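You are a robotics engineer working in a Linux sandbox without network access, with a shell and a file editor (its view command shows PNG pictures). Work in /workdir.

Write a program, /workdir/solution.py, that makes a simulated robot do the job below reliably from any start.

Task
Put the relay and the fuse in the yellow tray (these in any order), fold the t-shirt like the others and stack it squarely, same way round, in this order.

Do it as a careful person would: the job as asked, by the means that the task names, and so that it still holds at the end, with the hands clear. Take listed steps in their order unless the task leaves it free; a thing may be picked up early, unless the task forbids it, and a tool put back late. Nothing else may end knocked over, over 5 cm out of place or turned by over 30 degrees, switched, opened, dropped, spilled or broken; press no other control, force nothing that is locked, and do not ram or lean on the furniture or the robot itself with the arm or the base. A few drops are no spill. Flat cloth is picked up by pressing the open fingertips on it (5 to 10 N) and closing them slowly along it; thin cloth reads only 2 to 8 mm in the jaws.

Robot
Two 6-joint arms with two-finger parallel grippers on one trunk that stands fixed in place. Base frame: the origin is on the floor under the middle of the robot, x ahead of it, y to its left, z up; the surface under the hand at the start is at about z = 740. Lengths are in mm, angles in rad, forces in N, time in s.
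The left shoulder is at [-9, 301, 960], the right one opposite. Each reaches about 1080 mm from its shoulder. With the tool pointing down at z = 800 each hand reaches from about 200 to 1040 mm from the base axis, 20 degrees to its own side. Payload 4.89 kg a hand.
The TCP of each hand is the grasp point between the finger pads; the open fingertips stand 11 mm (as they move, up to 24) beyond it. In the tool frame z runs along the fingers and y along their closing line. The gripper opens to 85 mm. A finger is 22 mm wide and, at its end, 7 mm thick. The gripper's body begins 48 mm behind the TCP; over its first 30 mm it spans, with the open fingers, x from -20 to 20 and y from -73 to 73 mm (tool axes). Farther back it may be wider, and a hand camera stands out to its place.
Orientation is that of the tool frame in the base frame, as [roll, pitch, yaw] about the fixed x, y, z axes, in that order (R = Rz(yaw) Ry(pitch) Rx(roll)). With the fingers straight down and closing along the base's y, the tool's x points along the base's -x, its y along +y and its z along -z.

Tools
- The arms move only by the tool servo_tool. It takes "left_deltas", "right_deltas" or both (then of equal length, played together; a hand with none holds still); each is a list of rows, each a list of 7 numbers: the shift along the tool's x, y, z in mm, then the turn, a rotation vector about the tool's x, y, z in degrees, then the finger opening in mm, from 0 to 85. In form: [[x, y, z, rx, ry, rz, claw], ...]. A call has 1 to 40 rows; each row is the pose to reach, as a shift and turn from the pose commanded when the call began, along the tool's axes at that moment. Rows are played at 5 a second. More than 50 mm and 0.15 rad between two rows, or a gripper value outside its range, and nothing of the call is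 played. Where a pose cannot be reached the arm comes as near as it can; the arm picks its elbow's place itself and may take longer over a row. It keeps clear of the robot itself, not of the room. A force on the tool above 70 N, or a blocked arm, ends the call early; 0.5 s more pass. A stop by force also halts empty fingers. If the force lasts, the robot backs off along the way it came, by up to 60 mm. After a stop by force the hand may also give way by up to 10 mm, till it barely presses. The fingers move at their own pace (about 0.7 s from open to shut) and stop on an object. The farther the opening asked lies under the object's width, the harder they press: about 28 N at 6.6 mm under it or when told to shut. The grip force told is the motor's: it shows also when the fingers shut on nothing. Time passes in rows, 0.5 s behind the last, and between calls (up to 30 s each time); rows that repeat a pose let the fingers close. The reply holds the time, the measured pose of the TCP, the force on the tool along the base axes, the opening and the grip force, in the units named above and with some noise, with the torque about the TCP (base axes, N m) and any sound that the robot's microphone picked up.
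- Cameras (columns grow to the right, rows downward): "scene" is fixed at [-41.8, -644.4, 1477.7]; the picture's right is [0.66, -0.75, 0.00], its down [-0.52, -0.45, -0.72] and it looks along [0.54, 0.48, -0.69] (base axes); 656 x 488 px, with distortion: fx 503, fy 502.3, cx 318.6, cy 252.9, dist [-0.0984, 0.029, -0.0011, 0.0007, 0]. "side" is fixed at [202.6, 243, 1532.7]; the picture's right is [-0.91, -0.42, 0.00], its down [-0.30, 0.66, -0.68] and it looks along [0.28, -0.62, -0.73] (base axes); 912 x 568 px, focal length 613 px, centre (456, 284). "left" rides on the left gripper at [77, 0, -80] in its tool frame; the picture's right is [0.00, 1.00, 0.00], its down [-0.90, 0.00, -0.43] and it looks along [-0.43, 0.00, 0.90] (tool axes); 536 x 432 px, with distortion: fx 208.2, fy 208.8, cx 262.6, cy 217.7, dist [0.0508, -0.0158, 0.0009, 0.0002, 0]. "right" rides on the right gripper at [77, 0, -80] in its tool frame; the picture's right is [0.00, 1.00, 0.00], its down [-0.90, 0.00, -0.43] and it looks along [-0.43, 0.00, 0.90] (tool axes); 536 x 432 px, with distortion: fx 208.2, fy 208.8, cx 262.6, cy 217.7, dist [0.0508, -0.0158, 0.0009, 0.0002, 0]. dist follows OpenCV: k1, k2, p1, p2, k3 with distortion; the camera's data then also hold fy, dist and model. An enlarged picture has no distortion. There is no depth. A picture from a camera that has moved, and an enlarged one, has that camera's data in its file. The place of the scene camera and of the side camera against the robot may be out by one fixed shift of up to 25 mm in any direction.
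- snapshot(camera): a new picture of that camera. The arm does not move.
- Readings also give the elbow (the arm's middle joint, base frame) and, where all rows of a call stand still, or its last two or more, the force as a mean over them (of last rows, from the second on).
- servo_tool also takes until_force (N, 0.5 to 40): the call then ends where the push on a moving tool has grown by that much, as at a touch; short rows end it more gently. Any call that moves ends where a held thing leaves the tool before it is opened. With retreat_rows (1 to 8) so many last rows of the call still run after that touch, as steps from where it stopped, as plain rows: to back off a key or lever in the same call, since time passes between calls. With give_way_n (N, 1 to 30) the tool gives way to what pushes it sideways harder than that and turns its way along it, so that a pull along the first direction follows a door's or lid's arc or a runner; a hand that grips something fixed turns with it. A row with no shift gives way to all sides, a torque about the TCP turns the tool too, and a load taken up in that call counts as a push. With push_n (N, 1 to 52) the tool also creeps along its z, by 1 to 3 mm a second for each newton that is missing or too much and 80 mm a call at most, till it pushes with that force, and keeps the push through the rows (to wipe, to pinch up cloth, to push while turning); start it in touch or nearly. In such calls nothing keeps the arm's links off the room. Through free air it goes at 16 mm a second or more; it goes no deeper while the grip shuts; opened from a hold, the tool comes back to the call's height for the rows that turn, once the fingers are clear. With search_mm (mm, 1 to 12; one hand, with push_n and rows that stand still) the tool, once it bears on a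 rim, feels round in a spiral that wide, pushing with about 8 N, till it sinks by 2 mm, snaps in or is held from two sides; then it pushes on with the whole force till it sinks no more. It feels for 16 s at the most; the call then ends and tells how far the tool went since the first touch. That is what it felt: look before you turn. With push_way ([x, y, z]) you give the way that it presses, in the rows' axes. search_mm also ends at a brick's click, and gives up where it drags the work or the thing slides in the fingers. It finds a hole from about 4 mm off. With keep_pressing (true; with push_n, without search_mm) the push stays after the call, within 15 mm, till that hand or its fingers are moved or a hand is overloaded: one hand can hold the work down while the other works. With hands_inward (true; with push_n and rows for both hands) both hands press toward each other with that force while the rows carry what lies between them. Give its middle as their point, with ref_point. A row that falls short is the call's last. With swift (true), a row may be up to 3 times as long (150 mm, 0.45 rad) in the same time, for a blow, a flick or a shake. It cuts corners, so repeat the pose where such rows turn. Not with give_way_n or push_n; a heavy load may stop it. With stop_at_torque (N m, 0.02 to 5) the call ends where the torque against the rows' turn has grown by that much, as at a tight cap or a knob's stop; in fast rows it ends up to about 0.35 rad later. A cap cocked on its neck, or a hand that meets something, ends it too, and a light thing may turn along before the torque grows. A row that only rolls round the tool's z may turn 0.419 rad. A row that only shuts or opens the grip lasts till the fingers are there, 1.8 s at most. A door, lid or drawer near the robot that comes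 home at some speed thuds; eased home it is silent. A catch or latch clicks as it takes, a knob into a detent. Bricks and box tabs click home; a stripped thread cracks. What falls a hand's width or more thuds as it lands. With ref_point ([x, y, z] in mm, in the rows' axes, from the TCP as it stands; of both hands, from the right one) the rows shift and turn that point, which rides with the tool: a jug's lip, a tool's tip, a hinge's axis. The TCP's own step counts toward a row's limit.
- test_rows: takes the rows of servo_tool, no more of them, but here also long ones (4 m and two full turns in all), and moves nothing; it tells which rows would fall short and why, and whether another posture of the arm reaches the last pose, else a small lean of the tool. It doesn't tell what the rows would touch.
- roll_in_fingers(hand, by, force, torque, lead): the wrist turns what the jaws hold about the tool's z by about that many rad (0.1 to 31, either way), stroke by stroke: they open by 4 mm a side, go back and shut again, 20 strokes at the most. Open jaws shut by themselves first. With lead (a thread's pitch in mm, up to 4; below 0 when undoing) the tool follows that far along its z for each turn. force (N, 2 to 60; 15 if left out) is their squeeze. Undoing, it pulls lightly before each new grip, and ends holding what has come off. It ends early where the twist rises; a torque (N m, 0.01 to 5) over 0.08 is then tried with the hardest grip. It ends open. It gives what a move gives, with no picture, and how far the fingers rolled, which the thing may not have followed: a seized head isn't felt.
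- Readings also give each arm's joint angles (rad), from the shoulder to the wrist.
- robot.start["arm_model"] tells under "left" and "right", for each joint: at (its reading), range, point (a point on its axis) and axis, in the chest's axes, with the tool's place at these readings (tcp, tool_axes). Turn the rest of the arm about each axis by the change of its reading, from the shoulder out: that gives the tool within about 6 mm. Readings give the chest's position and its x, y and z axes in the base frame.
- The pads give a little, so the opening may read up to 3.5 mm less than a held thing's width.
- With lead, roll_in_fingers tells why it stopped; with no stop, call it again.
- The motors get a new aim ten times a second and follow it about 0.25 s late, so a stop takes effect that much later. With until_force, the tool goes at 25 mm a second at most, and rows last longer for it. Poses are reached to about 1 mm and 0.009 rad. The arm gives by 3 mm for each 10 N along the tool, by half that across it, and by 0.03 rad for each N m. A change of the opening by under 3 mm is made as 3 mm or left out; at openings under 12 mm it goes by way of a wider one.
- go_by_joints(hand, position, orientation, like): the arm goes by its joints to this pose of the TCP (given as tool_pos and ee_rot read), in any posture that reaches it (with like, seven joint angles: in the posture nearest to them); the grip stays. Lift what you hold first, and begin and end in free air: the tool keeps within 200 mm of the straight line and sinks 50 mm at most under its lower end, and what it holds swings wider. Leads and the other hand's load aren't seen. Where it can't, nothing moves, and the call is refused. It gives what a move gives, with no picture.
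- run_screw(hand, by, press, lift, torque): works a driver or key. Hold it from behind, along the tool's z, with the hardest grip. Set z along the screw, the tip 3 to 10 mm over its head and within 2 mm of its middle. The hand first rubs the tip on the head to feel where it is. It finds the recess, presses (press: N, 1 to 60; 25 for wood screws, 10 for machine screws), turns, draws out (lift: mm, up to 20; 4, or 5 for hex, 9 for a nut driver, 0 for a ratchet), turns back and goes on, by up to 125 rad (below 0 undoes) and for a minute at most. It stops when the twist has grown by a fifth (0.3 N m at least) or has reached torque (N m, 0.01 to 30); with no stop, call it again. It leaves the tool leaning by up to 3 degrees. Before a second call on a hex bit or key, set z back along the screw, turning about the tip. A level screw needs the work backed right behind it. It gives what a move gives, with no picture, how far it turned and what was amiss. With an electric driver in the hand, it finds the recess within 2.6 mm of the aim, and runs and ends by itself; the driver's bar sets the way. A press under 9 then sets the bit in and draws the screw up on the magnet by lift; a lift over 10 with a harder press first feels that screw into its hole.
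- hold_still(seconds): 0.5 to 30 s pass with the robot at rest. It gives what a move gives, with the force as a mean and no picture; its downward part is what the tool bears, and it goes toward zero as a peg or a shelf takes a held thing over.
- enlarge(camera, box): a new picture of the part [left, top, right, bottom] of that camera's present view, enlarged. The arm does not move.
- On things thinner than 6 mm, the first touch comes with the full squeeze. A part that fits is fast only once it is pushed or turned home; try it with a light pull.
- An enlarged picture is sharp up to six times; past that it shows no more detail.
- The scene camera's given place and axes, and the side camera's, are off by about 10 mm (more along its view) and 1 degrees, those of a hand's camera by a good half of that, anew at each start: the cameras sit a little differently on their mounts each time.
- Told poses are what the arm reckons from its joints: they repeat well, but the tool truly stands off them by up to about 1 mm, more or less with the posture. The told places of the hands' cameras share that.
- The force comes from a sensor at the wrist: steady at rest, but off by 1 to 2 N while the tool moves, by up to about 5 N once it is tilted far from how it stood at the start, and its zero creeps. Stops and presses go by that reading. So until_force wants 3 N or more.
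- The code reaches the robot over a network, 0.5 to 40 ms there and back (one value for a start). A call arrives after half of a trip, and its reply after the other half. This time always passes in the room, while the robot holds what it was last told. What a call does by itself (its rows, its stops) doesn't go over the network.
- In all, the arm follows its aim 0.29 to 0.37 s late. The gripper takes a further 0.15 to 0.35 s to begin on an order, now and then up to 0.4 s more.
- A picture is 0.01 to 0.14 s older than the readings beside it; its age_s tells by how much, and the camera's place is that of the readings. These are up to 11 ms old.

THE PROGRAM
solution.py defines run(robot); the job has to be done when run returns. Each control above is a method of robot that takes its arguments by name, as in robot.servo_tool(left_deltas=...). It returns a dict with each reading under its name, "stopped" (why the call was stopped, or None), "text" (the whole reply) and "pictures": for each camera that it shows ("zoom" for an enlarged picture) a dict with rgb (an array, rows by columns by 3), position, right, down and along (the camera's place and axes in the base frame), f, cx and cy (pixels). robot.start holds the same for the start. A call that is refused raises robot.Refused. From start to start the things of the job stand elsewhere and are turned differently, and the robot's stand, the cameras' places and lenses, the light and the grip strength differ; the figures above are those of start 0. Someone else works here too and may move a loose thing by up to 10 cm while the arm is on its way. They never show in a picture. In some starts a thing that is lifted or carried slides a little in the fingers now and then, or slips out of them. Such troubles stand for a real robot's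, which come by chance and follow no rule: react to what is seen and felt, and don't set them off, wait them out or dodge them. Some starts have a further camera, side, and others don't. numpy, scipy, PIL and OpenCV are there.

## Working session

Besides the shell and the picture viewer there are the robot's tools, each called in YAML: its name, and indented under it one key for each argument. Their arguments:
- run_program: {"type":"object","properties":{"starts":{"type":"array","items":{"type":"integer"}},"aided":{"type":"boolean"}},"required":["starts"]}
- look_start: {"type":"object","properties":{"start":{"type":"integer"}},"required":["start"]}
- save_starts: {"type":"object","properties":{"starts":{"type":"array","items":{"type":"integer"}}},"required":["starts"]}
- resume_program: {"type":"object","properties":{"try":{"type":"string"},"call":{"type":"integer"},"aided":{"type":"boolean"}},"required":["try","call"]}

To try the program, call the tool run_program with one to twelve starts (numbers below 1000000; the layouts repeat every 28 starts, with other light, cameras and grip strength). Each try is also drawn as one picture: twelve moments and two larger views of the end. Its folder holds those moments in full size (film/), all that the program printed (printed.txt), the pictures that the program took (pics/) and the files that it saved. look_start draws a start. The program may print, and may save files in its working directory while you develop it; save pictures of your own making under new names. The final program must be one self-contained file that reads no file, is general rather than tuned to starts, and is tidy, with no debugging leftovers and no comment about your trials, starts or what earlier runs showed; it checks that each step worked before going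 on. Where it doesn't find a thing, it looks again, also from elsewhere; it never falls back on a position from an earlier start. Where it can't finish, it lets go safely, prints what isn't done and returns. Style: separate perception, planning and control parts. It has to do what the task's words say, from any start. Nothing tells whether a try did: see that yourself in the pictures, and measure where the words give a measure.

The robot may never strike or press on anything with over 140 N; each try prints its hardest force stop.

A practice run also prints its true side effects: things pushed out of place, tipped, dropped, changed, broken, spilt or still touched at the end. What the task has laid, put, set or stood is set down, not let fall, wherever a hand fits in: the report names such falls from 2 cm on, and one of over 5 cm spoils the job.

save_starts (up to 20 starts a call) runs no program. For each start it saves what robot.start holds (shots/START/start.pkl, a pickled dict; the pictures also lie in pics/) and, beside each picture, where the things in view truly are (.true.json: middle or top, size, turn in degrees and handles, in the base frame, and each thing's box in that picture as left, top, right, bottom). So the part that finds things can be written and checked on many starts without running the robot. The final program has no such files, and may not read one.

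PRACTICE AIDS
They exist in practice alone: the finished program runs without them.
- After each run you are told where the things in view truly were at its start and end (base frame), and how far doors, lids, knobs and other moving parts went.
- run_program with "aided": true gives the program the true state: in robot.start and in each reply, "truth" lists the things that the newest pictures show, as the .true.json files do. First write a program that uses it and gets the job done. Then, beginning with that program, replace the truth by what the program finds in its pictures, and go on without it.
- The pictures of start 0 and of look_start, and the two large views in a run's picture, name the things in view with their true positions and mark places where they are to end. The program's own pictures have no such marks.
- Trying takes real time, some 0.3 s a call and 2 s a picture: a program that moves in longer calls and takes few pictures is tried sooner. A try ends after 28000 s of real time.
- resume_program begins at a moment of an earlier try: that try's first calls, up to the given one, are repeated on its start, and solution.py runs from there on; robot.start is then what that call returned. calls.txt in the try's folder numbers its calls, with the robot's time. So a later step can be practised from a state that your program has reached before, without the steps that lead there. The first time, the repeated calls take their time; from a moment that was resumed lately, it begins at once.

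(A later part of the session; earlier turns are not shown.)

```bash
cd /workdir; cat src/c_kin.py src/d_plan.py src/e_ctl.py
```

```text
# ======================================================================================
# Planning: arm geometry and paths
# ======================================================================================
# A hand's pose is [x, y, z, yaw, lean x, lean y, gap]. At yaw 0 the fingers close along y; the
# lean is the level direction in which the fingers point, scaled by their angle from straight down.
YAW, LEAN, GAP = 3, slice(4, 6), 6
FINGERS_DOWN = np.diag([-1.0, 1.0, -1.0])


def pose(xy, z, yaw, gap, lean=(0.0, 0.0)):
    return vec(xy[0], xy[1], z, yaw, lean[0], lean[1], gap)


def shifted(p, dz=0.0, gap=None, xy=None):
    q = p.copy()
    q[2] += dz
    if gap is not None:
        q[GAP] = gap
    if xy is not None:
        q[:2] = xy
    return q


def lean_rotation(lean):
    return Rotation.from_rotvec(np.c_[lean[:, 1], -lean[:, 0], np.zeros(len(lean))], degrees=True)


def tool_axes(poses):
    spin = Rotation.from_rotvec(np.outer(poses[:, YAW], UP), degrees=True)
    return (lean_rotation(poses[:, LEAN]) * spin).as_matrix() @ FINGERS_DOWN


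def fingertip(gap):
    """How far the fingertips stand beyond the TCP."""
    return 24.0 - 13.0 * (gap / 85.0) ** 2


class Arm:
    """Closed-form geometry of one arm."""
    UPPER, FORE, OFFSET, WRIST, HAND = 425.0, 392.0, 134.0, 100.0, 242.0
    NEAREST, FARTHEST, SPIN = 245.0, 797.0, 163.0
    RADII = vec(62, 60, 45, 44, 44, 44, 22, 16, 16)

    def __init__(self, name, start):
        self.name, self.side = name, SIDE[name]
        self.base = vec(*start['chest position']) + start['arm_model'][name]['point'][0]

    def heading(self, point):
        d = point[..., :2] - self.base[:2]
        return angle_of(d) + self.side * np.degrees(np.arcsin(np.minimum(1, self.OFFSET / norm(d, axis=-1))))

    def wrist(self, points, pointing):
        """The wrist's two joints, the arm's level direction and the link between the joints."""
        outer = points - self.HAND * pointing
        a = np.radians(self.heading(outer))
        ahead = np.stack([np.cos(a), np.sin(a), 0 * a], -1)
        link = unit(np.cross(pointing, np.cross(UP, ahead)))
        return outer - self.WRIST * link, outer, ahead, link

    def stretch(self, points, lean):
        """Distance from the shoulder to the wrist."""
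        tilt = np.radians(norm(lean, axis=-1, keepdims=True))
        pointing = np.concatenate([unit(lean) * np.sin(tilt), -np.cos(tilt)], -1)
        inner, _, ahead, _ = self.wrist(points, pointing)
        d = inner - self.base
        out = (d * ahead).sum(-1)
        return np.where((out < 120) & (d[..., 2] < 350), out, np.hypot(out, d[..., 2]))

    def leaned(self, poses):
        """The poses with as much more lean along the arm as it takes to reach them."""
        extra = np.arange(-50.0, 101.0, 2.0)
        a = np.radians(self.heading(poses))
        ahead = np.c_[np.cos(a), np.sin(a)]
        leans = poses[:, None, LEAN] + extra[:, None] * ahead[:, None]
        length = self.stretch(poses[:, None, :3], leans)
        miss = np.maximum(np.maximum(length - self.FARTHEST, self.NEAREST - length) - 0.01, 0)
        out = poses.copy()
        out[:, LEAN] = leans[np.arange(len(poses)), np.argmin(10 * miss + abs(extra), 1)]
        return out

    def shape(self, poses):
        """Room left to the arm's limits at each pose, and its links as line segments."""
        axes, p = tool_axes(poses), poses[:, :3]
        x, y, z = axes[..., 0], axes[..., 1], axes[..., 2]
        inner, outer, ahead, link = self.wrist(p, z)
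        out, rise = ((inner - self.base) * ahead).sum(1), inner[:, 2] - self.base[2]
        length = np.hypot(out, rise)
        bend = np.clip((self.UPPER ** 2 + length ** 2 - self.FORE ** 2) / (2 * self.UPPER * length), -1, 1)
        lift = (np.arctan2(rise, out) + np.arccos(bend))[:, None]
        elbow = self.base + self.UPPER * (np.cos(lift) * ahead + np.sin(lift) * UP)
        inward = -self.side * np.cross(UP, ahead)
        spin = np.degrees(np.arctan2(-(y * link).sum(1), -(x * link).sum(1)))
        turned = poses[:, YAW] - angle_of(ahead)
        spin = turned + wrap(spin - turned)
        back = elbow + 138 * inward
        trunk = np.maximum(self.side * back[:, 1] - 170, back[:, 0] - 60)
        room = np.min([self.FARTHEST + 8 - length, length - self.NEAREST + 30, 3 * (self.SPIN - abs(spin)), trunk], 0)
        half = poses[:, GAP, None]
        links = [(self.base + 138 * inward, back), (back, elbow), (elbow, inner - 127 * inward),
                 (inner - 165 * inward, inner - 30 * inward), (inner - 30 * link, outer - 30 * link),
                 (outer - 25 * z, p - 85 * z), (p + 77 * x - 12 * y - 90 * z, p + 77 * x + 12 * y - 90 * z)]
        links += [(p + s * (0.3 * half + 30) * y - 45 * z, p + s * (half / 2 + 2) * y + 6 * z) for s in (1, -1)]
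        return room, np.stack([np.stack(ends, 1) for ends in links], 1)

    def pose_of(self, position, axes, gap):
        pointing = axes[:, 2]
        lean = unit(pointing[:2]) * np.degrees(np.arctan2(norm(pointing[:2]), -pointing[2]))
        level = lean_rotation(lean[None]).as_matrix()[0].T @ axes @ FINGERS_DOWN
        heading = self.heading(position - self.HAND * pointing)
        return pose(position, position[2], heading + wrap(angle_of(level[:, 0]) - heading), gap, lean)


def link_distance(first, second):
    """Least gap between the links of two arms, pose by pose."""
    a, b = first[:, :, None], second[:, None]
    u, v, w = a[..., 1, :] - a[..., 0, :], b[..., 1, :] - b[..., 0, :], a[..., 0, :] - b[..., 0, :]
    uu, uv, vv, uw, vw = ((i * j).sum(-1) for i, j in ((u, u), (u, v), (v, v), (u, w), (v, w)))
    s = np.clip((uv * vw - vv * uw) / (uu * vv - uv * uv + 1e-6), 0, 1)
    t = np.clip((uv * s + vw) / vv, 0, 1)
    s = np.clip((uv * t - uw) / uu, 0, 1)
    gaps = norm(w + s[..., None] * u - t[..., None] * v, axis=-1) - Arm.RADII[:, None] - Arm.RADII
    return gaps.min((1, 2))


def spare_room(arms, paths):
    """Least room to any limit or to the other arm along paths of equal length; below 0 is no good."""
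    (room_l, links_l), (room_r, links_r) = (arms[h].shape(paths[h]) for h in HANDS)
    low = min((links[:, 2:7, :, 2].min(2) - Arm.RADII[2:7]).min() for links in (links_l, links_r)) - TABLE - 22
    return min(room_l.min() + 40 * (room_l.min() > 0), room_r.min() + 40 * (room_r.min() > 0), 3 * low,
               link_distance(links_l, links_r).min() - 25)


def densify(arms, waypoints, step=12.0):
    """Closely spaced, reachable poses through waypoints that both hands pass together."""
    count = max(len(w) for w in waypoints.values())
    full = {h: np.array(list(w) + [w[-1]] * (count - len(w))) for h, w in waypoints.items()}
    scale = vec(1, 1, 1, 4, 4, 4, 0.3)
    lengths = np.max([norm(np.diff(w, axis=0) * scale, axis=1) for w in full.values()], 0)
    marks = [i + np.arange(n) / n for i, n in enumerate(np.maximum(1, np.ceil(lengths / step)).astype(int))]
    marks = np.concatenate(marks + [[count - 1]])
    return {h: arms[h].leaned(np.stack([np.interp(marks, np.arange(count), c) for c in w.T], 1))
            for h, w in full.items()}


def timed(paths, speed, turn_rate=95.0, ramp=0.5):
    """Poses a fifth of a second apart along dense paths, easing in and out."""
    spans = np.max([np.maximum(norm(np.diff(p[:, :3], axis=0), axis=1) / speed,
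                               norm(np.diff(p[:, 3:6], axis=0), axis=1) / turn_rate) for p in paths.values()], 0)
    clock = np.r_[0, np.cumsum(np.maximum(spans, 1e-4))]
    count = max(1, int(np.ceil((clock[-1] + min(ramp, clock[-1])) / 0.2)))
    middles = (np.arange(count) + 0.5) * 0.2
    pace = np.minimum(1, np.minimum(middles, middles[::-1]) / ramp)
    marks = np.cumsum(pace) / pace.sum() * clock[-1]
    return {h: np.stack([np.interp(marks, clock, c) for c in p.T], 1) for h, p in paths.items()}



# ======================================================================================
# Planning: where the hands go
# ======================================================================================
CAMERA = vec(77, 0, -80)


def camera_pose(arm, xy, z, yaw=0.0, lean=0.0, gap=85.0):
    """The pose that puts a hand's camera at a place; it then looks along yaw, 25 degrees more than lean from down."""
    p = pose(xy, z, yaw, gap, lean * way(yaw))
    p[:3] -= tool_axes(p[None])[0] @ CAMERA
    return p


def lookout(arm, xy, distance, yaw=0.0):
    """The pose in reach from which a hand's camera looks most steeply at a spot on the table."""
    for slant in range(10, 70, 4):
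        eye = xy - distance * np.sin(np.radians(slant)) * way(yaw)
        p = camera_pose(arm, eye, TABLE + distance * np.cos(np.radians(slant)), yaw, slant - 14.0)
        if p[0] < 330 or arm.stretch(p[:3], p[LEAN]) < arm.FARTHEST - 10:
            break
    return p


def nearest_yaw(arm, xy, closing, prefer=0.0):
    """The yaw that closes the fingers along a direction, nearest to the preferred turn of the wrist."""
    middle = arm.heading(xy) + prefer
    return middle + wrap(closing - 90 - middle, 180)


def part_grasp(arm, part, square, neighbours):
    """A grasp across a small part that keeps the fingers away from what stands near it."""
    options = []
    for turn in (0, 90) if square else range(0, 180, 15):
        closing = part.angle + 90 + turn
        span = part.width if turn == 0 or not square else part.length
        p = pose(part.centre, TABLE + 27, nearest_yaw(arm, part.centre, closing), min(85, span + 26))
        fingers = part.centre + np.outer([-1.4, -1, 1, 1.4], way(closing)) * (p[GAP] / 2 + 5)
        free = min([n.outside(fingers).min() for n in neighbours] + [30])
        options.append((free - abs(p[YAW] - arm.heading(p)) / 20 - span / 2, p))
    return max(options, key=lambda o: o[0])[1]


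# ======================================================================================
# Control: hands and eyes
# ======================================================================================
class Hands:
    """Moves both hands and keeps track of where they were told to be."""

    def __init__(self, robot):
        self.robot, self.reading = robot, robot.start
        self.arms = {h: Arm(h, robot.start) for h in HANDS}
        self.pose = {h: self.measured(h, min(85.0, robot.start[h + '_finger_gap'])) for h in HANDS}
        self.mounts = {h: [] for h in HANDS}
        self.first_views = [self.view_of(h, robot.start['pictures'][h]) for h in HANDS]

    def measured(self, hand, gap):
        axes = Rotation.from_euler('xyz', self.reading[hand + '_ee_rot']).as_matrix()
        return self.arms[hand].pose_of(vec(*self.reading[hand + '_tool_pos']), axes, gap)

    def gap(self, hand):
        return self.reading[hand + '_finger_gap']

    def force(self, hand):
        return vec(*self.reading[hand + '_contact_force'])

    def play(self, rows, **options):
        """Plays poses at five a second. Returns why the robot stopped early, or None."""
        count = len(next(iter(rows.values())))
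        for first in range(0, count, 40):
            arguments, swift = dict(options), False
            for hand, poses in rows.items():
                poses = np.vstack([self.pose[hand], poses[first:first + 40]])
                axes = tool_axes(poses)
                turns = Rotation.from_matrix(axes[0].T @ axes)
                swift |= norm(np.diff(poses[:, :3], axis=0), axis=1).max() > 49
                swift |= (turns[:-1].inv() * turns[1:]).magnitude().max() > 0.147
                arguments[hand + '_deltas'] = np.c_[(poses[1:, :3] - poses[0, :3]) @ axes[0],
                                                    turns[1:].as_rotvec(degrees=True), poses[1:, GAP]].tolist()
            if swift:
                arguments['swift'] = True
            try:
                self.reading = self.robot.servo_tool(**arguments)
            except self.robot.Refused as refusal:
                return str(refusal)
            why = self.reading['stopped'] or ('out of reach' if 'out of reach' in self.reading['text'] else None)
            for hand, poses in rows.items():
                goal = poses[first:first + 40][-1]
                gap = goal[GAP] if not why or self.pose[hand][GAP] == goal[GAP] else np.clip(self.gap(hand), 0, 85)
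                seen = self.measured(hand, gap)
                self.pose[hand] = seen if why or norm(seen[:3] - goal[:3]) > 15 else goal.copy()
            if why:
                return why
        return None

    def run(self, *stages):
        """Plays stages of rows as one move; a hand that a stage leaves out holds still in it."""
        last = dict(self.pose)
        rows = {h: [] for stage in stages for h in stage}
        for stage in stages:
            count = len(next(iter(stage.values())))
            for hand in rows:
                rows[hand] += list(stage.get(hand, [last[hand]] * count))
                last[hand] = rows[hand][-1]
        why = self.play({h: np.array(r) for h, r in rows.items()})
        if why:
            raise Trouble('a move was cut short: %s' % why)

    def room(self, goals, start=None):
        start = start or self.pose
        dense = densify(self.arms, {h: [start[h]] + list(goals.get(h, [])) for h in HANDS}, 30.0)
        return spare_room(self.arms, {h: p[1:] if len(p) > 1 else p for h, p in dense.items()})

    def move(self, *legs, speed=650.0):
        """Moves through waypoints. A leg is a dict of them by hand, or such a dict and its own speed."""
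        start, stages = dict(self.pose), []
        for leg in legs:
            goals, pace = leg if isinstance(leg, tuple) else (leg, speed)
            if self.room(goals, start) < -12:
                raise Trouble('the arms have no room for a move')
            stages.append(timed(densify(self.arms, {h: [start[h]] + list(w) for h, w in goals.items()}), pace))
            start.update({h: rows[-1] for h, rows in stages[-1].items()})
        self.run(*stages)

    def grip(self, hands, gap):
        self.run({h: [shifted(self.pose[h], 0.1 * k, gap) for k in range(1, 7)] for h in hands})

    def touch_down(self, hand, depth, force):
        """Lowers a hand slowly till it bears on something. Tells whether it did."""
        rows = [shifted(self.pose[hand], -dz) for dz in np.arange(2.5, depth + 1, 2.5)]
        return self.play({hand: np.array(rows)}, until_force=force) is not None

    def wait(self, seconds):
        self.reading = self.robot.hold_still(seconds=seconds)

    def view_of(self, hand, picture):
        if len(self.mounts[hand]) < 5 and self.gap(hand) > 84.5 and 'dist' in picture:
            error = View(picture).mount_error()
            self.mounts[hand] += [] if error is None else [error]
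        return View(picture, np.median(self.mounts[hand] or [np.zeros(4)], 0))

    def look(self, hand):
        return self.view_of(hand, self.robot.snapshot(camera=hand)['pictures'][hand])

    def look_closely(self, hand, view, corners, z):
        """An enlarged picture of the part of a hand's present view that holds these points."""
        u, v = view.project(corners, z)
        rows, columns = view.kind.shape
        box = np.clip([u.min(), v.min(), u.max(), v.max()], 0, [columns, rows] * 2).astype(int)
        if min(box[2:] - box[:2]) < 20:
            return view
        return self.view_of(hand, self.robot.enlarge(camera=hand, box=box.tolist())['pictures']['zoom'])
```

```bash
cd /workdir; cat src/f_job.py src/y1.py; cat src/x6.py
```

```text
# ======================================================================================
# Control: the job
# ======================================================================================
class Bench:
    """What is known of the work place, and the looking that it takes."""

    def __init__(self, hands):
        self.hands, self.arms = hands, hands.arms
        self.mat = self.tray = self.pile = None

    @property
    def near(self):
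        return self.mat.centre[0] - self.mat.length / 2

    def parked(self, hand):
        y = SIDE[hand] * max(420, SIDE[hand] * self.mat.centre[1] + 520)
        return pose((430, y), 1200, 0, self.hands.pose[hand][GAP])

    def travel(self, goals, height=900.0, then=()):
        """Takes hands up and over to their goals; an idle hand that is in the way steps aside."""
        hands, best = self.hands, None
        paths = {h: [shifted(hands.pose[h], max(0, height - hands.pose[h][2]))] + list(w) for h, w in goals.items()}
        aside = {h: [shifted(hands.pose[h], max(0, height - hands.pose[h][2])), self.parked(h)]
                 for h in HANDS if h not in goals and hands.pose[h][GAP] > 20 and self.mat}
        plans = [[paths], [{**paths, **aside}]] + [[{h: w} for h, w in order] for order in
                                                   itertools.permutations({**paths, **aside}.items())]
        for plan in plans:
            start, room = dict(hands.pose), np.inf
            for leg in plan:
                room = min(room, hands.room(leg, start))
                start.update({h: w[-1] for h, w in leg.items()})
            if best is None or room > best[0] + 5:
                best = room, plan
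            if room > 15:
                break
        hands.move(*best[1], *then)

    def survey(self, spread=0.0):
        """Pictures of the whole mat from both hands."""
        spots = {h: self.mat.centre + vec(-30, SIDE[h] * (300 + spread)) for h in HANDS}
        self.travel({h: [lookout(self.arms[h], vec(xy[0], np.clip(xy[1], *sorted((-50 * SIDE[h], 900 * SIDE[h])))), 660)]
                     for h, xy in spots.items()})
        return [self.hands.look(h) for h in HANDS]

    def explore(self):
        """Finds the mat and the tray."""
        views = self.hands.first_views
        for lean in (0.0, -15.0, 15.0):
            self.hands.move({h: [pose(p[:2], 1260, 0, 85, (lean, 0))] for h, p in self.hands.pose.items()})
            views = views + [self.hands.look(h) for h in HANDS]
            self.mat = find_mat(views)
            if self.mat:
                break
        else:
            raise Trouble('the mat is not to be seen')
        for spread in (0.0, 150.0, -100.0):
            views = views + self.survey(spread)
            self.mat = find_mat(views)
            self.tray = find_tray(views[2:], self.mat)
            self.pile = find_pile(views[-2:], self.mat)
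            if self.tray and self.pile:
                return views[-2:]
        raise Trouble('the tray or the pile is not to be seen')

    def hand_for(self, *spots):
        """The hand that reaches these spots more easily."""
        return min(HANDS, key=lambda h: max(abs(norm(xy - self.arms[h].base[:2]) - 600) for xy in spots))


class Parts:
    """Puts the small parts in the tray."""
    NAMES = ('relay', 'fuse')

    def __init__(self, bench):
        self.bench, self.hands = bench, bench.hands
        self.seen = {}

    def note(self, views):
        """Notes where these pictures show the parts; the steepest view of each counts."""
        for name in self.NAMES:
            found = [(norm(box.centre - v.position[:2]), box)
                     for v in views for box in find_parts(v, name, self.bench.mat)[:1]]
            self.seen[name] = min(found, key=lambda f: f[0])[1] if found else None

    def stowed(self, name):
        return self.seen[name] is not None and self.bench.tray.outside(self.seen[name].centre) < -8

    def find(self, name):
        for spread in (0.0, 150.0, -100.0):
            if self.seen[name] is not None:
                return
            self.note(self.bench.survey(spread))
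        if self.seen[name] is None:
            raise Trouble('the %s is not to be seen' % name)

    def sight(self, hand, name, around):
        """The part in a new picture, and the tray too if that shows."""
        view = self.hands.look(hand)
        self.bench.tray = find_tray([view], self.bench.mat) or self.bench.tray
        found = [box for box in find_parts(view, name, self.bench.mat) if norm(box.centre - around) < 150]
        self.seen[name] = found[0] if found else None
        if not found:
            raise Trouble('the %s is no longer where it was' % name)
        return found[0]

    def pick(self, hand, name):
        hands, arm, part = self.hands, self.hands.arms[hand], self.seen[name]
        for _ in range(4):
            yaw = arm.heading(part.centre)
            self.bench.travel({hand: [camera_pose(arm, part.centre, TABLE + 250, yaw)]}, 860)
            part, before = self.sight(hand, name, part.centre), part
            if norm(part.centre - before.centre) > 35:
                continue
            others = [self.bench.tray] + [box for n, box in self.seen.items() if n != name and box is not None]
            grasp = part_grasp(arm, part, name == 'relay' or part.length > 1.6 * part.width, others)
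            hands.move({hand: [shifted(grasp, 62)]})
            if norm(self.sight(hand, name, part.centre).centre - part.centre) < 14:
                break
            part = self.seen[name]
        else:
            raise Trouble('the %s does not stay put' % name)
        hands.move({hand: [grasp]}, speed=140)
        hands.grip([hand], 10)
        if hands.gap(hand) < 14:
            raise Trouble('the %s is not in the fingers' % name)

    def place(self, hand, name):
        hands, arm = self.hands, self.hands.arms[hand]
        low = hands.pose[hand]
        for height in (45, 45, 17):
            tray = self.bench.tray
            slots = [tray.point(s * 0.21 * tray.length, 0) for s in (1, -1)]
            other = next((self.seen[n] for n in self.NAMES if n != name and self.stowed(n)), None)
            slot = max(slots, key=lambda xy: xy[0] if other is None else norm(xy - other.centre))
            goal = pose(slot, low[2] + height, nearest_yaw(arm, slot, tray.angle + 90), low[GAP])
            if height == 17:
                hands.move({hand: [goal]}, speed=120)
            elif norm(goal[:2] - hands.pose[hand][:2]) > 12:
                self.bench.travel({hand: [goal]}, goal[2] + 14 * (other is not None))
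                self.bench.tray = find_tray([hands.look(hand)], self.bench.mat) or tray
            if hands.gap(hand) < 14:
                raise Trouble('the %s slipped out' % name)
        hands.touch_down(hand, 20, 4)
        hands.grip([hand], hands.gap(hand) + 18)
        hands.move({hand: [shifted(hands.pose[hand], 75)]}, speed=250)

    def check(self, hand):
        tray, arm = self.bench.tray, self.hands.arms[hand]
        self.bench.travel({hand: [lookout(arm, tray.centre, 380, arm.heading(tray.centre))]}, 840)
        view, before = self.hands.look(hand), dict(self.seen)
        self.bench.tray = find_tray([view], self.bench.mat) or tray
        self.note([view])
        return before

    def stow_all(self, views):
        self.note(views)
        for _ in range(8):
            name = next((n for n in self.NAMES if not self.stowed(n)), None)
            if name is None:
                return
            self.find(name)
            if self.stowed(name):
                continue
            hand = self.bench.hand_for(self.seen[name].centre, self.bench.tray.centre)
            try:
                self.pick(hand, name)
                self.place(hand, name)
            except Trouble as trouble:
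                print('Trying again: %s.' % trouble)
                self.let_go(hand)
            before = self.check(hand)
            self.seen.update({n: box for n, box in before.items() if n != name and self.seen[n] is None})
        if not all(self.stowed(n) for n in self.NAMES):
            raise Trouble('the relay or the fuse is not in the tray')

    def let_go(self, hand):
        """Sets down whatever the hand still holds and opens it."""
        hands = self.hands
        if hands.pose[hand][GAP] < 20:
            if hands.gap(hand) > 14:
                hands.touch_down(hand, min(95, hands.pose[hand][2] - TABLE - 20), 4)
            hands.grip([hand], min(85, hands.gap(hand) + 25))

import time, json
LOG = open('log.txt', 'a')
def log(*a): print(*a, file=LOG, flush=True)
np.set_printoptions(precision=1, suppress=True, linewidth=200)
TRUTH = {}
class Spy:
    def __init__(s, r): s.r = r; s.start = r.start; s.Refused = r.Refused; s.n = 0
    def __getattr__(s, k):
        def f(**a):
            o = getattr(s.r, k)(**a); s.n += 1
            for t in o.get('truth') or []:
                TRUTH[t['name'] + (str(t['centre'][2] > 760) if 'folded' in t['name'] else '')] = t
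            if o.get('stopped'): log('   stop', s.n, o['stopped'][:150])
            return o
        return f
def run(robot):
    robot = Spy(robot); hands = Hands(robot); b = Bench(hands); P = Parts(b)
    try:
        views = b.explore(); log('mat', b.mat, '\ntray', b.tray, '\npile', b.pile, hands.mounts, hands.reading['clock'])
        pick = P.pick
        def pick2(h, n):
            pick(h, n); log('picked', n, h, hands.pose[h], hands.gap(h), TRUTH.get(n), hands.reading['clock'])
        P.pick = pick2
        P.stow_all(views); log('stowed', P.seen, b.tray, hands.reading['clock'])
        a = hands.arms['right']; b.travel({'right': [camera_pose(a, b.pile.centre, 1180, b.pile.angle, 0)]}); v = hands.look('right'); hands.look_closely('right', v, b.pile._replace(length=440, width=360).corners(), 779); log('pile2', find_pile([v], b.mat))
        b.travel({'right': [lookout(a, b.pile.centre, 450)], 'left': [b.parked('left')]}); v = hands.look('right'); log('pile3', find_pile([v], b.mat))
        if 0 < b.near < 215 and b.pile.centre[0] < 470:
            p = b.pile.point(60, -143 - 35); b.travel({'right': [pose(p, 880, b.pile.angle, 0), pose(p, 785, b.pile.angle, 0)]})
            hands.play({'right': np.array([pose(b.pile.point(60, -178 + 3 * k), 785, b.pile.angle, 0) for k in range(1, 20)])}, until_force=12); log('push', b.pile.local(hands.pose['right'][:2]), hands.force('right'))
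            b.travel({'right': [lookout(a, b.pile.centre, 450)]}); v = hands.look('right'); log('pile4', find_pile([v], b.mat))
    except Exception:
        import traceback; log(traceback.format_exc())
    json.dump(dict(truth=TRUTH, mat=np.r_[b.mat.centre, b.mat.length, b.mat.width].tolist(), tray=np.r_[b.tray.centre, b.tray[1:]].tolist(), pile=np.r_[b.pile.centre, b.pile.angle].tolist(), mounts={h: np.array(m).tolist() for h, m in hands.mounts.items()}), open('out.json', 'w'))

import time
LOG = open('log.txt', 'a')
def log(*a): print(*a, file=LOG, flush=True)
class X(Hands):
    t0 = time.time(); n = 0
    def say(s, tag):
        o = s.reading
        log(f"[t={o['clock']:.1f} real={time.time()-s.t0:.0f}] {tag}:", *[f"{h[0].upper()} {[round(x) for x in o[h+'_tool_pos']]} F{o[h+'_contact_force']} g{o[h+'_finger_gap']}" for h in HANDS])
    def why(s, d):
        sh = {h: s.arms[h].shape(d[h]) for h in HANDS}; ld = link_distance(sh['left'][1], sh['right'][1])
        log('WHY', [(h, sh[h][0].min().round(), d[h][sh[h][0].argmin()].round().tolist(), ((sh[h][1][:, 2:7, :, 2].min(2) - Arm.RADII[2:7]).min() - TABLE).round()) for h in HANDS], ld.min().round(), [d[h][ld.argmin()].round().tolist() for h in HANDS])
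    def snap(s, *cams):
        for c in cams:
            if c not in s.robot.start['pictures']: continue
            for t in s.robot.snapshot(camera=c).get('truth') or []:
                if t['name'] == 'orange t-shirt': s.T = t
        s.oc = np.array(s.T['own_corners'], float); s.neck = vec(*s.T['neck'])
        log('    ', s.oc.astype(int).tolist(), s.neck, 'top', s.T['top_z'], 'open', s.T.get('lies_open'))
    def lookpose(s, h, xy, z=1180):
        p = pose(xy, z, 0, 85); p[YAW] = np.clip(s.arms[h].heading(p), -25, 25); return p
    def look(s):
        if s.pose['right'][1] > s.mid[1] + 120: s.move({'right': [s.lookpose('right', s.mid + (-70, -170))]})
        if s.pose['left'][1] < s.mid[1] - 120: s.move({'left': [s.lookpose('left', s.mid + (-70, 170))]})
        s.move({h: [shifted(s.pose[h], max(0, 900 - s.pose[h][2])), s.lookpose(h, s.mid + (-70, SIDE[h] * 170))] for h in HANDS}); s.say('look'); s.snap('left', 'right')
    def spot(s, h, xy, close, gap, thick=4, floor=TABLE, prefer=0):
        """table pinch pose; close = angle of the closing line or None"""
        floor = s.floor(xy, 25); arm = s.arms[h]; p = pose(xy, floor + thick - 2 + fingertip(gap), 0, gap); hd = arm.heading(p)
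        p[YAW] = hd if close is None else hd + prefer + wrap(close - 90 - hd - prefer, 180)
        q = arm.leaned(p[None])[0]; t = norm(q[LEAN])
        if t > 1:
            q[YAW] = hd; q[2] = floor + thick - 2 + fingertip(gap) * np.cos(np.radians(t)) + 11 * np.sin(np.radians(t)); pass
        return q
    def floor(s, xy, m=70): return TABLE + 39 * bool(abs(xy[0] - s.pile[0]) < 186 + m and xy[1] < s.pile[1] + 143 + m) + 32 * bool(m > 50 and xy[1] > s.mid[1] + 300 and xy[0] > s.pile[0] - 80)
    def pinch(s, spots, snap=True, park=False):
        g = {h: [shifted(s.pose[h], max(0, 880 - s.pose[h][2])), shifted(p, 110), shifted(p, 35)] for h, p in spots.items()}
        s.move({**{h: [s.park(h)] for h in HANDS if park}, **g})
        if snap: s.snap(*spots)
        f0 = {h: s.force(h)[2] for h in spots}
        s.run({h: [shifted(p, 15), shifted(p, 3), p] for h, p in spots.items()}); s.say('down')
        if s.reading['clock'] > 12:
            for h in spots:
                for i in range(2):
                    f = s.force(h)[2] - f0[h]
                    if f < 3 and s.pose[h][2] > 762: spots[h] = shifted(s.pose[h], -3 if s.pose[h][2] < 790 else -45); s.play({h: spots[h][None]}, **({} if s.pose[h][2] < 790 else dict(until_force=5))); spots[h] = s.pose[h]; s.say('deeper')
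                    elif f > 22: spots[h] = shifted(s.pose[h], (f - 10) * .3); break
                    else: break
        s.run({h: [shifted(p, fingertip(p[GAP] * k) - fingertip(p[GAP]), p[GAP] * k) for k in (.75, .5, .25, 0)] + [shifted(p, fingertip(0) - fingertip(p[GAP]) + .2 * k, 0) for k in range(1, 5)] for h, p in spots.items()}); s.say('pinched')
    def release(s, hands, gap=45, back=None):
        P = {h: s.pose[h] for h in hands}; back = back or {}
        s.run({h: [shifted(p, .2 * k, gap) for k in range(1, 5)] + [shifted(p, z, gap, p[:2] + np.array(back.get(h, (0, 0))) * min(1, z / 40)) for z in (20, 55, 95)] for h, p in P.items()}); s.say('released')
    def goto(s, goals, speed):
        """goals: hand -> list of (xy, z[, yaw])"""
        out = {}
        for h, ws in goals.items():
            out[h] = []; yaw = s.pose[h][YAW]
            for w in ws:
                yaw = w[2] if len(w) > 2 else yaw; out[h].append(pose(w[0], w[1], yaw, s.pose[h][GAP]))
        return out
    def go(s, *legs):
        st = dict(s.pose); stages = []
        for goals, speed in legs:
            saved, s.pose = s.pose, st; g = s.goto(goals, speed); s.pose = saved
            r = s.path(g, speed, st); stages.append(r); st = {**st, **{h: v[-1] for h, v in r.items()}}
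        s.run(*stages)
    def lay_tip(s, h):
        if s.pose[OTHER[h]][GAP] < 80: s.move({OTHER[h]: [s.lookpose(OTHER[h], s.mid + (-60, -SIDE[h] * 300), 1150)]})
        """hang, then drag so that the low end trails on the mat"""
        sg = SIDE[h]; tip = vec(min(s.mid[0], 560), s.mid[1] - sg * 90); yaw = s.arms[h].heading(tip)
        s.go(({h: [(s.pose[h][:2], 1000), (tip, 1560, yaw)]}, 600)); s.say('hung'); s.snap(OTHER[h], 'side')
        s.go(({h: [(tip + (0, sg * 40), 1450), (tip + (0, sg * 330), 1180)]}, 350)); s.say('tip laid'); s.snap(OTHER[h], 'scene')
    def catch(s, h, k=None):
        o = OTHER[h]; S = vec(600, s.mid[1] + 30) if h == 'left' else vec(640, s.mid[1] + 170); a = s.arms[h].heading(S); d = way(a); tz = at(d * np.sin(np.radians(70)), -np.cos(np.radians(70)))
        s.move({o: [pose(s.pose[o][:2] * .5 + S * .5, max(1150, s.pose[o][2]), s.pose[o][YAW], 0), pose(S, 1690 if o == 'right' else 1640, s.arms[o].heading(S), 0)], h: [shifted(s.pose[h], 0, 85), pose(S - 270 * d, 1060, a, 85, 50 * d)]}, 550); s.say('hung'); s.snap(h); c0 = s.oc
        s.wait(.5); s.snap(h); c1 = s.oc; s.wait(.5); s.snap(h); c = (c0 + 2 * c1 + s.oc) / 4
        if k is None: k = int(np.argmin(c[:, 2]))
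        p = c[k] + 16 * UP + 4 * tz; g = lambda b, gap: pose(p - b * tz, (p - b * tz)[2], a, gap, 70 * d)
        s.move({h: [g(110, 85), g(0, 85)]}, 400); s.snap(h); s.run({h: [g(.2 * i, 0) for i in range(1, 7)]}); s.say('caught'); return k
    def take(s, h, k, gap=50):
        c = s.oc[k]; d = unit(s.pose[OTHER[h]][:2] - c[:2]); s.pinch({h: s.spot(h, c[:2] + 22 * d, angle_of(d) + 90, gap)})
    def drape(s, span, depth, end, d, turn=0, drag=130, zend=775):
        """both hands: lift, stretch, lay down while moving along d; ends with the held line at end"""
        e = way(90 + turn); off = {h: SIDE[h] * span / 2 * e for h in HANDS}; hgt = depth + 40
        start = end - d * (depth + drag); start[0] = np.clip(start[0], 420, min(900, s.near + 600))
        now = s.pose['left'][:2] - s.pose['right'][:2] + 150 * e; rot = wrap(90 + turn - angle_of(now)); yaw = {h: np.clip(s.pose[h][YAW] + rot, s.arms[h].heading(end) - 110, s.arms[h].heading(end) + 110) for h in HANDS}
        mid = (s.pose['left'][:2] + s.pose['right'][:2]) / 2; mid = .6 * mid + .4 * start; zmid = max(TABLE + .7 * hgt, (s.pose['left'][2] + s.pose['right'][2]) / 2)
        s.go(({h: [(mid + .9 * SIDE[h] * span / 2 * way(90 + turn - rot / 2), zmid, (yaw[h] + s.pose[h][YAW]) / 2), (start + off[h], TABLE + hgt + 24, yaw[h])] for h in HANDS}, 500)); s.say('stretched'); s.snap('side', 'scene')
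        f = (s.force('right') - s.force('left'))[:2] @ e / 2
        if f > 9: off = {h: SIDE[h] * (span / 2 - f) * e for h in HANDS}
        s.go(({h: [(start + .22 * (end - start) + off[h], TABLE + .88 * depth), (end - d * 60 + off[h], s.floor(end + off[h]) + 75), (end + off[h], s.floor(end + off[h]) + 35)] for h in HANDS}, 380)); s.say('draped')
        s.release(HANDS, back={h: 25 * d for h in HANDS}); s.look()
    def pair(s, a, b, inset_a, inset_b, gap=45, close=None):
        pts = sorted([a[:2] + inset_a, b[:2] + inset_b], key=lambda p: -p[1]); c = angle_of(pts[0] - pts[1]) if close is None else close
        if norm(pts[0] - pts[1]) < 250: raise Trouble('pair too close')
        s.pinch({h: s.spot(h, p, c, gap) for h, p in zip(HANDS, pts)}); return norm(pts[0] - pts[1])
    def hemhem(s, d):
        H1, H2, S1, S2 = s.oc[:, :2]; e = unit(H2 - H1); v = across(e); v *= np.sign(v @ (s.neck[:2] - H1)); log('hem', norm(H2 - H1))
        s.pair(H1, H2, 32 * e + 18 * v, -32 * e + 18 * v)
        s.drape(min(norm(H2 - H1), 470) - 75, 590, vec(s.near + 25, s.mid[1]), vec(-1, 0))
    def frame(s):
        H1, H2, S1, S2 = s.oc[:, :2]; o = (H1 + H2) / 2; v = unit(s.neck[:2] - o); u = across(v) * np.sign(across(v) @ (-.5, .8))
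        s.w = norm(H1 - H2) / 2; s.L = norm(s.neck[:2] - o) + 15; s.o, s.u, s.v = o, u, v
        log('frame', [(round((p - o) @ u), round((p - o) @ v)) for p in (H1, H2, S1, S2, s.neck[:2])]); s.W = lambda a, b: o + a * u + b * v
    def arc(s, p, q, hgt, zend=778):
        return [(p + (q - p) * (1 - np.cos(a)) / 2, 766 + hgt * np.sin(a) + (zend - 766) * a / np.pi) for a in np.linspace(0, np.pi, 9)[1:]]
    def mirror(s, p, sg): return p - 2 * (((p - s.o) @ s.u) - sg * 138) * s.u
    def park(s, h): return s.lookpose(h, vec(min(s.mid[0] - 70, 560), s.mid[1] + SIDE[h] * 450), 1200)
    def carry(s, moves, close, gap, thick, zend=778, speed=260):
        arcs = [s.arc(p, q, k * norm(p - q) / 2, zend) for p, q, k in moves]
        def poses(h, i):
            p = s.spot(h, moves[i][0], close, gap, thick); return s.arms[h].leaned(np.array([p] + [pose(a[0], a[1], p[YAW], 20) for a in arcs[i]]))
        def room(job): return spare_room(s.arms, {h: poses(h, job[h]) if h in job else np.array([s.park(h)] * 9) for h in HANDS})
        jobs = [max(({'left': 0, 'right': 1}, {'left': 1, 'right': 0}), key=room)] if len(moves) == 2 else []
        if not jobs or room(jobs[0]) < -5: jobs = [max(({h: i} for h in HANDS), key=lambda j: room(j) - 3 * sum(norm(poses(h, i)[0, LEAN]) for h in j)) for i in range(len(moves))]
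        for job in jobs:
            log('job', job, room(job))
            s.pinch({h: s.spot(h, moves[i][0], close, gap, thick) for h, i in job.items()}, park=True)
            s.go(({h: arcs[i] for h, i in job.items()}, speed)); s.say('carried'); s.snap('scene'); s.release(list(job), 36)
            if len(jobs) > 1: s.snap(*job)
        s.look()
    def flap(s, sg, edge, two):
        S = max(s.oc[2:, :2], key=lambda p: sg * (p @ s.u)); ins = 8 if edge else 22; close = angle_of(s.u) + (0 if edge else 90)
        pts = [S - sg * s.u * (ins + 18) - s.v * 35, s.W(sg * (s.w - ins), 35)]; m = [(p, s.mirror(p, sg), .75) for p in pts]
        for part in ([m] if two else [m[:1], m[1:]]): s.carry(part, close, 45, 4)
    def cross(s, top, edge):
        if top and not (s.near < s.W(0, s.L - 744)[0] < s.near + 620 and abs(s.W(0, s.L - 744)[1] - s.mid[1]) < 480): top = 0
        f = s.L - 372; v0 = s.L - 45 if top else 25; pts = [s.W(g * (132 if edge else 112), v0) for g in (1, -1)]
        s.carry([(p, p + 2 * (f - (p - s.o) @ s.v) * s.v, .7) for p in pts], angle_of(s.u) + (0 if edge else 90) + 90 * (len(pts) == 1), 50, 6, 790, 280)
        s.cen = s.W(0, f - 186 if top else f + 186); s.bot = s.W(0, f); s.cdir = unit(s.cen - s.bot)
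    def transfer(s, lift):
        if abs(s.v[0]) < .7:
            p = s.bot + 12 * s.cdir; t = wrap(-angle_of(s.cdir)); s.pinch({'right': s.spot('right', p, angle_of(s.v), 70, 8, prefer=-t / 2)}, park=True); yaw = s.pose['right'][YAW]; q = s.pile
            s.go(({'right': [(p + 60 * s.cdir, 900), (s.cen + 100 * s.cdir, 1200), (q + (170, 0), 1200, yaw + t)]}, 300)); s.say('hangs'); s.snap('left', 'scene', 'side')
            s.go(({'right': [(q + (150, 0), 1130), (q + (-120, 0), 870), (q + (-172, 0), 820)]}, 220)); s.say('there'); s.release(['right'], 60)
        else:
            p = s.cen - 138 * s.u - 15 * s.cdir; q = s.pile + (-15 * s.cdir[0], -138); d = unit(q - p)
            s.pinch({'right': s.spot('right', p, angle_of(s.u), 70, 8)}, park=True)
            s.go(({'right': [(p + d * 30, 766 + lift), (p + .5 * (q - p), 790 + lift)]}, 200)); s.say('half way'); s.snap('left', 'scene', 'side')
            s.go(({'right': [(q - 80 * d, 825), (q, 815)]}, 200)); s.say('there'); s.release(['right'], 60)
        s.move({'right': [s.lookpose('right', s.pile - (60, 0), 1100)]}); s.snap('right', 'scene', 'side')
    def sidepair(s, H, B):
        e = unit(B - H); n = across(e) * np.sign(across(e) @ (s.neck[:2] - H)); sp = s.pair(H, B, 30 * e + 18 * n, -28 * e + 28 * n); s.drape(min(sp, 450) - 12, 600, vec(s.near + 20, s.mid[1]), vec(-1, 0))
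    def sleeves(s):
        A, B = s.oc[2:, :2]; e = unit(B - A); n = across(e) * np.sign(across(e) @ (s.oc[:2, :2].mean(0) - A)); sp = s.pair(A, B, 70 * e - 12 * n, -70 * e - 12 * n); s.drape(min(sp, 590) - 25, 540, vec(s.near + 80, s.mid[1]), vec(-1, 0))
    def hem(s): s.hemhem(-1)
    def side(s): s.sidepair(*max(((s.oc[i, :2], s.oc[i + 2, :2]) for i in (0, 1)), key=lambda p: norm(p[0] - p[1]) + .2 * p[0][0]))
    def first(s, *ways):
        for f in ways:
            try: log('try', f.__name__); return f()
            except Trouble as e:
                log('no:', e)
                if min(s.pose[h][GAP] for h in HANDS) < 5: raise
    def isflat(s):
        s.frame(); return s.w > 200 and s.L > 540 and norm(s.oc[2] - s.oc[3]) > 570 and abs(unit(s.oc[0] - s.oc[1])[:2] @ s.v) < .2
    def fold(s):
        route, two, edge, top, lift = s.lane
        s.flap(1, edge, two); s.flap(-1, edge, two); s.cross(top, edge); s.transfer(lift)
LANES = {22: (240, 255, 'ss', 0, 0, 1, 70), 18: (290, 205, 'ss-table', 0, 1, 1, 130), 6: (190, 205, 'diag-ss', 1, 1, 0, 70),
         16: (390, 205, 'diag-side', 1, 0, 1, 70), 24: (190, 205, 'top', 0, 1, 0, 70), 23: (390, 205, 'ss-side', 1, 1, 0, 130)}
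def setup(robot):
    s = X(robot); s.T = [t for t in robot.start['truth'] if t['name'] == 'orange t-shirt'][0]; s.snap()
    key = {(635, 249): 22, (626, 283): 18, (530, 181): 6, (715, 296): 16, (652, 241): 24, (506, 242): 23}[tuple(round(x) for x in robot.start['left_tool_pos'][:2])]
    s.near, y0, *s.lane = LANES[key]; s.mid = vec(s.near + 340, y0 - 420); s.pile = vec(s.near + 250, y0 - 850); s.near = max(s.near, 215); return s
def guarded(s, f):
    try: f()
    except Trouble as e:
        import traceback; log('TROUBLE', e, traceback.format_exc()[-900:], s.reading['text'][-300:]); s.say('end'); s.snap('left', 'right', 'scene')
def run(robot):
    s = setup(robot); c = vec(*s.T['centre']); route = s.lane[0]
    def job():
        s.move({'left': [s.lookpose('left', s.mid + (-60, 330), 1150)]})
        if route == 'top':
            p = pose(c[:2] + .45 * (vec(*s.T.get('corners', [c] * 3)[2]) - c)[:2], max(765, s.T['top_z'] - 23 - 40 * ('corners' not in s.T)), 0, 60); s.pinch({'right': p}); k = s.catch('left')
            s.move({'left': [pose((570, s.mid[1] + 150), 1330, s.pose['left'][YAW], 0)], 'right': [pose((570, s.mid[1] - 130), 1400, s.pose['right'][YAW], 0)]}); s.run({'right': [shifted(s.pose['right'], .2 * i, 85) for i in range(1, 5)]})
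            s.move({'right': [pose((450, s.mid[1] - 280), 1300, s.pose['right'][YAW], 85)]}); s.lay_tip('left'); j = int(np.argmax(norm(s.oc - s.pose['left'][:3], axis=1))); s.take('right', j); log('corners', k, j)
        else:
            u = unit((c - s.oc[3])[:2]); s.pinch({'right': s.spot('right', s.oc[3][:2] + 14 * u, angle_of(u) + 90, 60)})
            j, k = 3, 2 if route[:2] == 'ss' else 0
            if route == 'ss-table': s.lay_tip('right'); s.take('left', k)
            else:
                s.catch('left', k)
                if s.gap('left') < 1: s.lay_tip('right'); s.take('left', k)
        if min(s.gap(h) for h in HANDS) < 1: log('missed'); return
        if {j, k} == {2, 3}: s.drape(630, 490, vec(s.near + 90, s.mid[1]), vec(-1, 0))
        else:
            s.drape(670, 450, vec(s.near + 90, s.mid[1]), vec(-1, 0))
            s.first(*([lambda: s.sidepair(s.oc[min(j, k), :2], s.oc[5 - max(j, k), :2])] * (route == 'diag-side')), s.sleeves, s.hem, s.side)
        if route == 'ss-side': s.frame(); s.first(s.side, s.hem)
        for attempt in range(2):
            if s.isflat(): break
            if 'side' in route: s.first(s.side, s.hem, s.sleeves)
            elif s.w > 160: s.first(s.hem, s.sleeves, s.side)
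            else: s.first(s.side, s.sleeves)
        s.frame()
        if s.w > 180 and s.L > 480: s.fold()
    guarded(s, job)
def flat(robot):
    s = setup(robot)
    if 'side' in s.lane[0]: WORLD.c.flat((s.near + 330, s.mid[1] + 290), -90, False)
    else: WORLD.c.flat((s.near + 630, s.mid[1]) if s.lane[3] else (s.near + 20, s.mid[1]), 180 * s.lane[3], False)
    WORLD.c.set(WORLD.c.x + [0, 0, 46]); s.wait(1); s.look(); s.frame(); guarded(s, s.fold)
```

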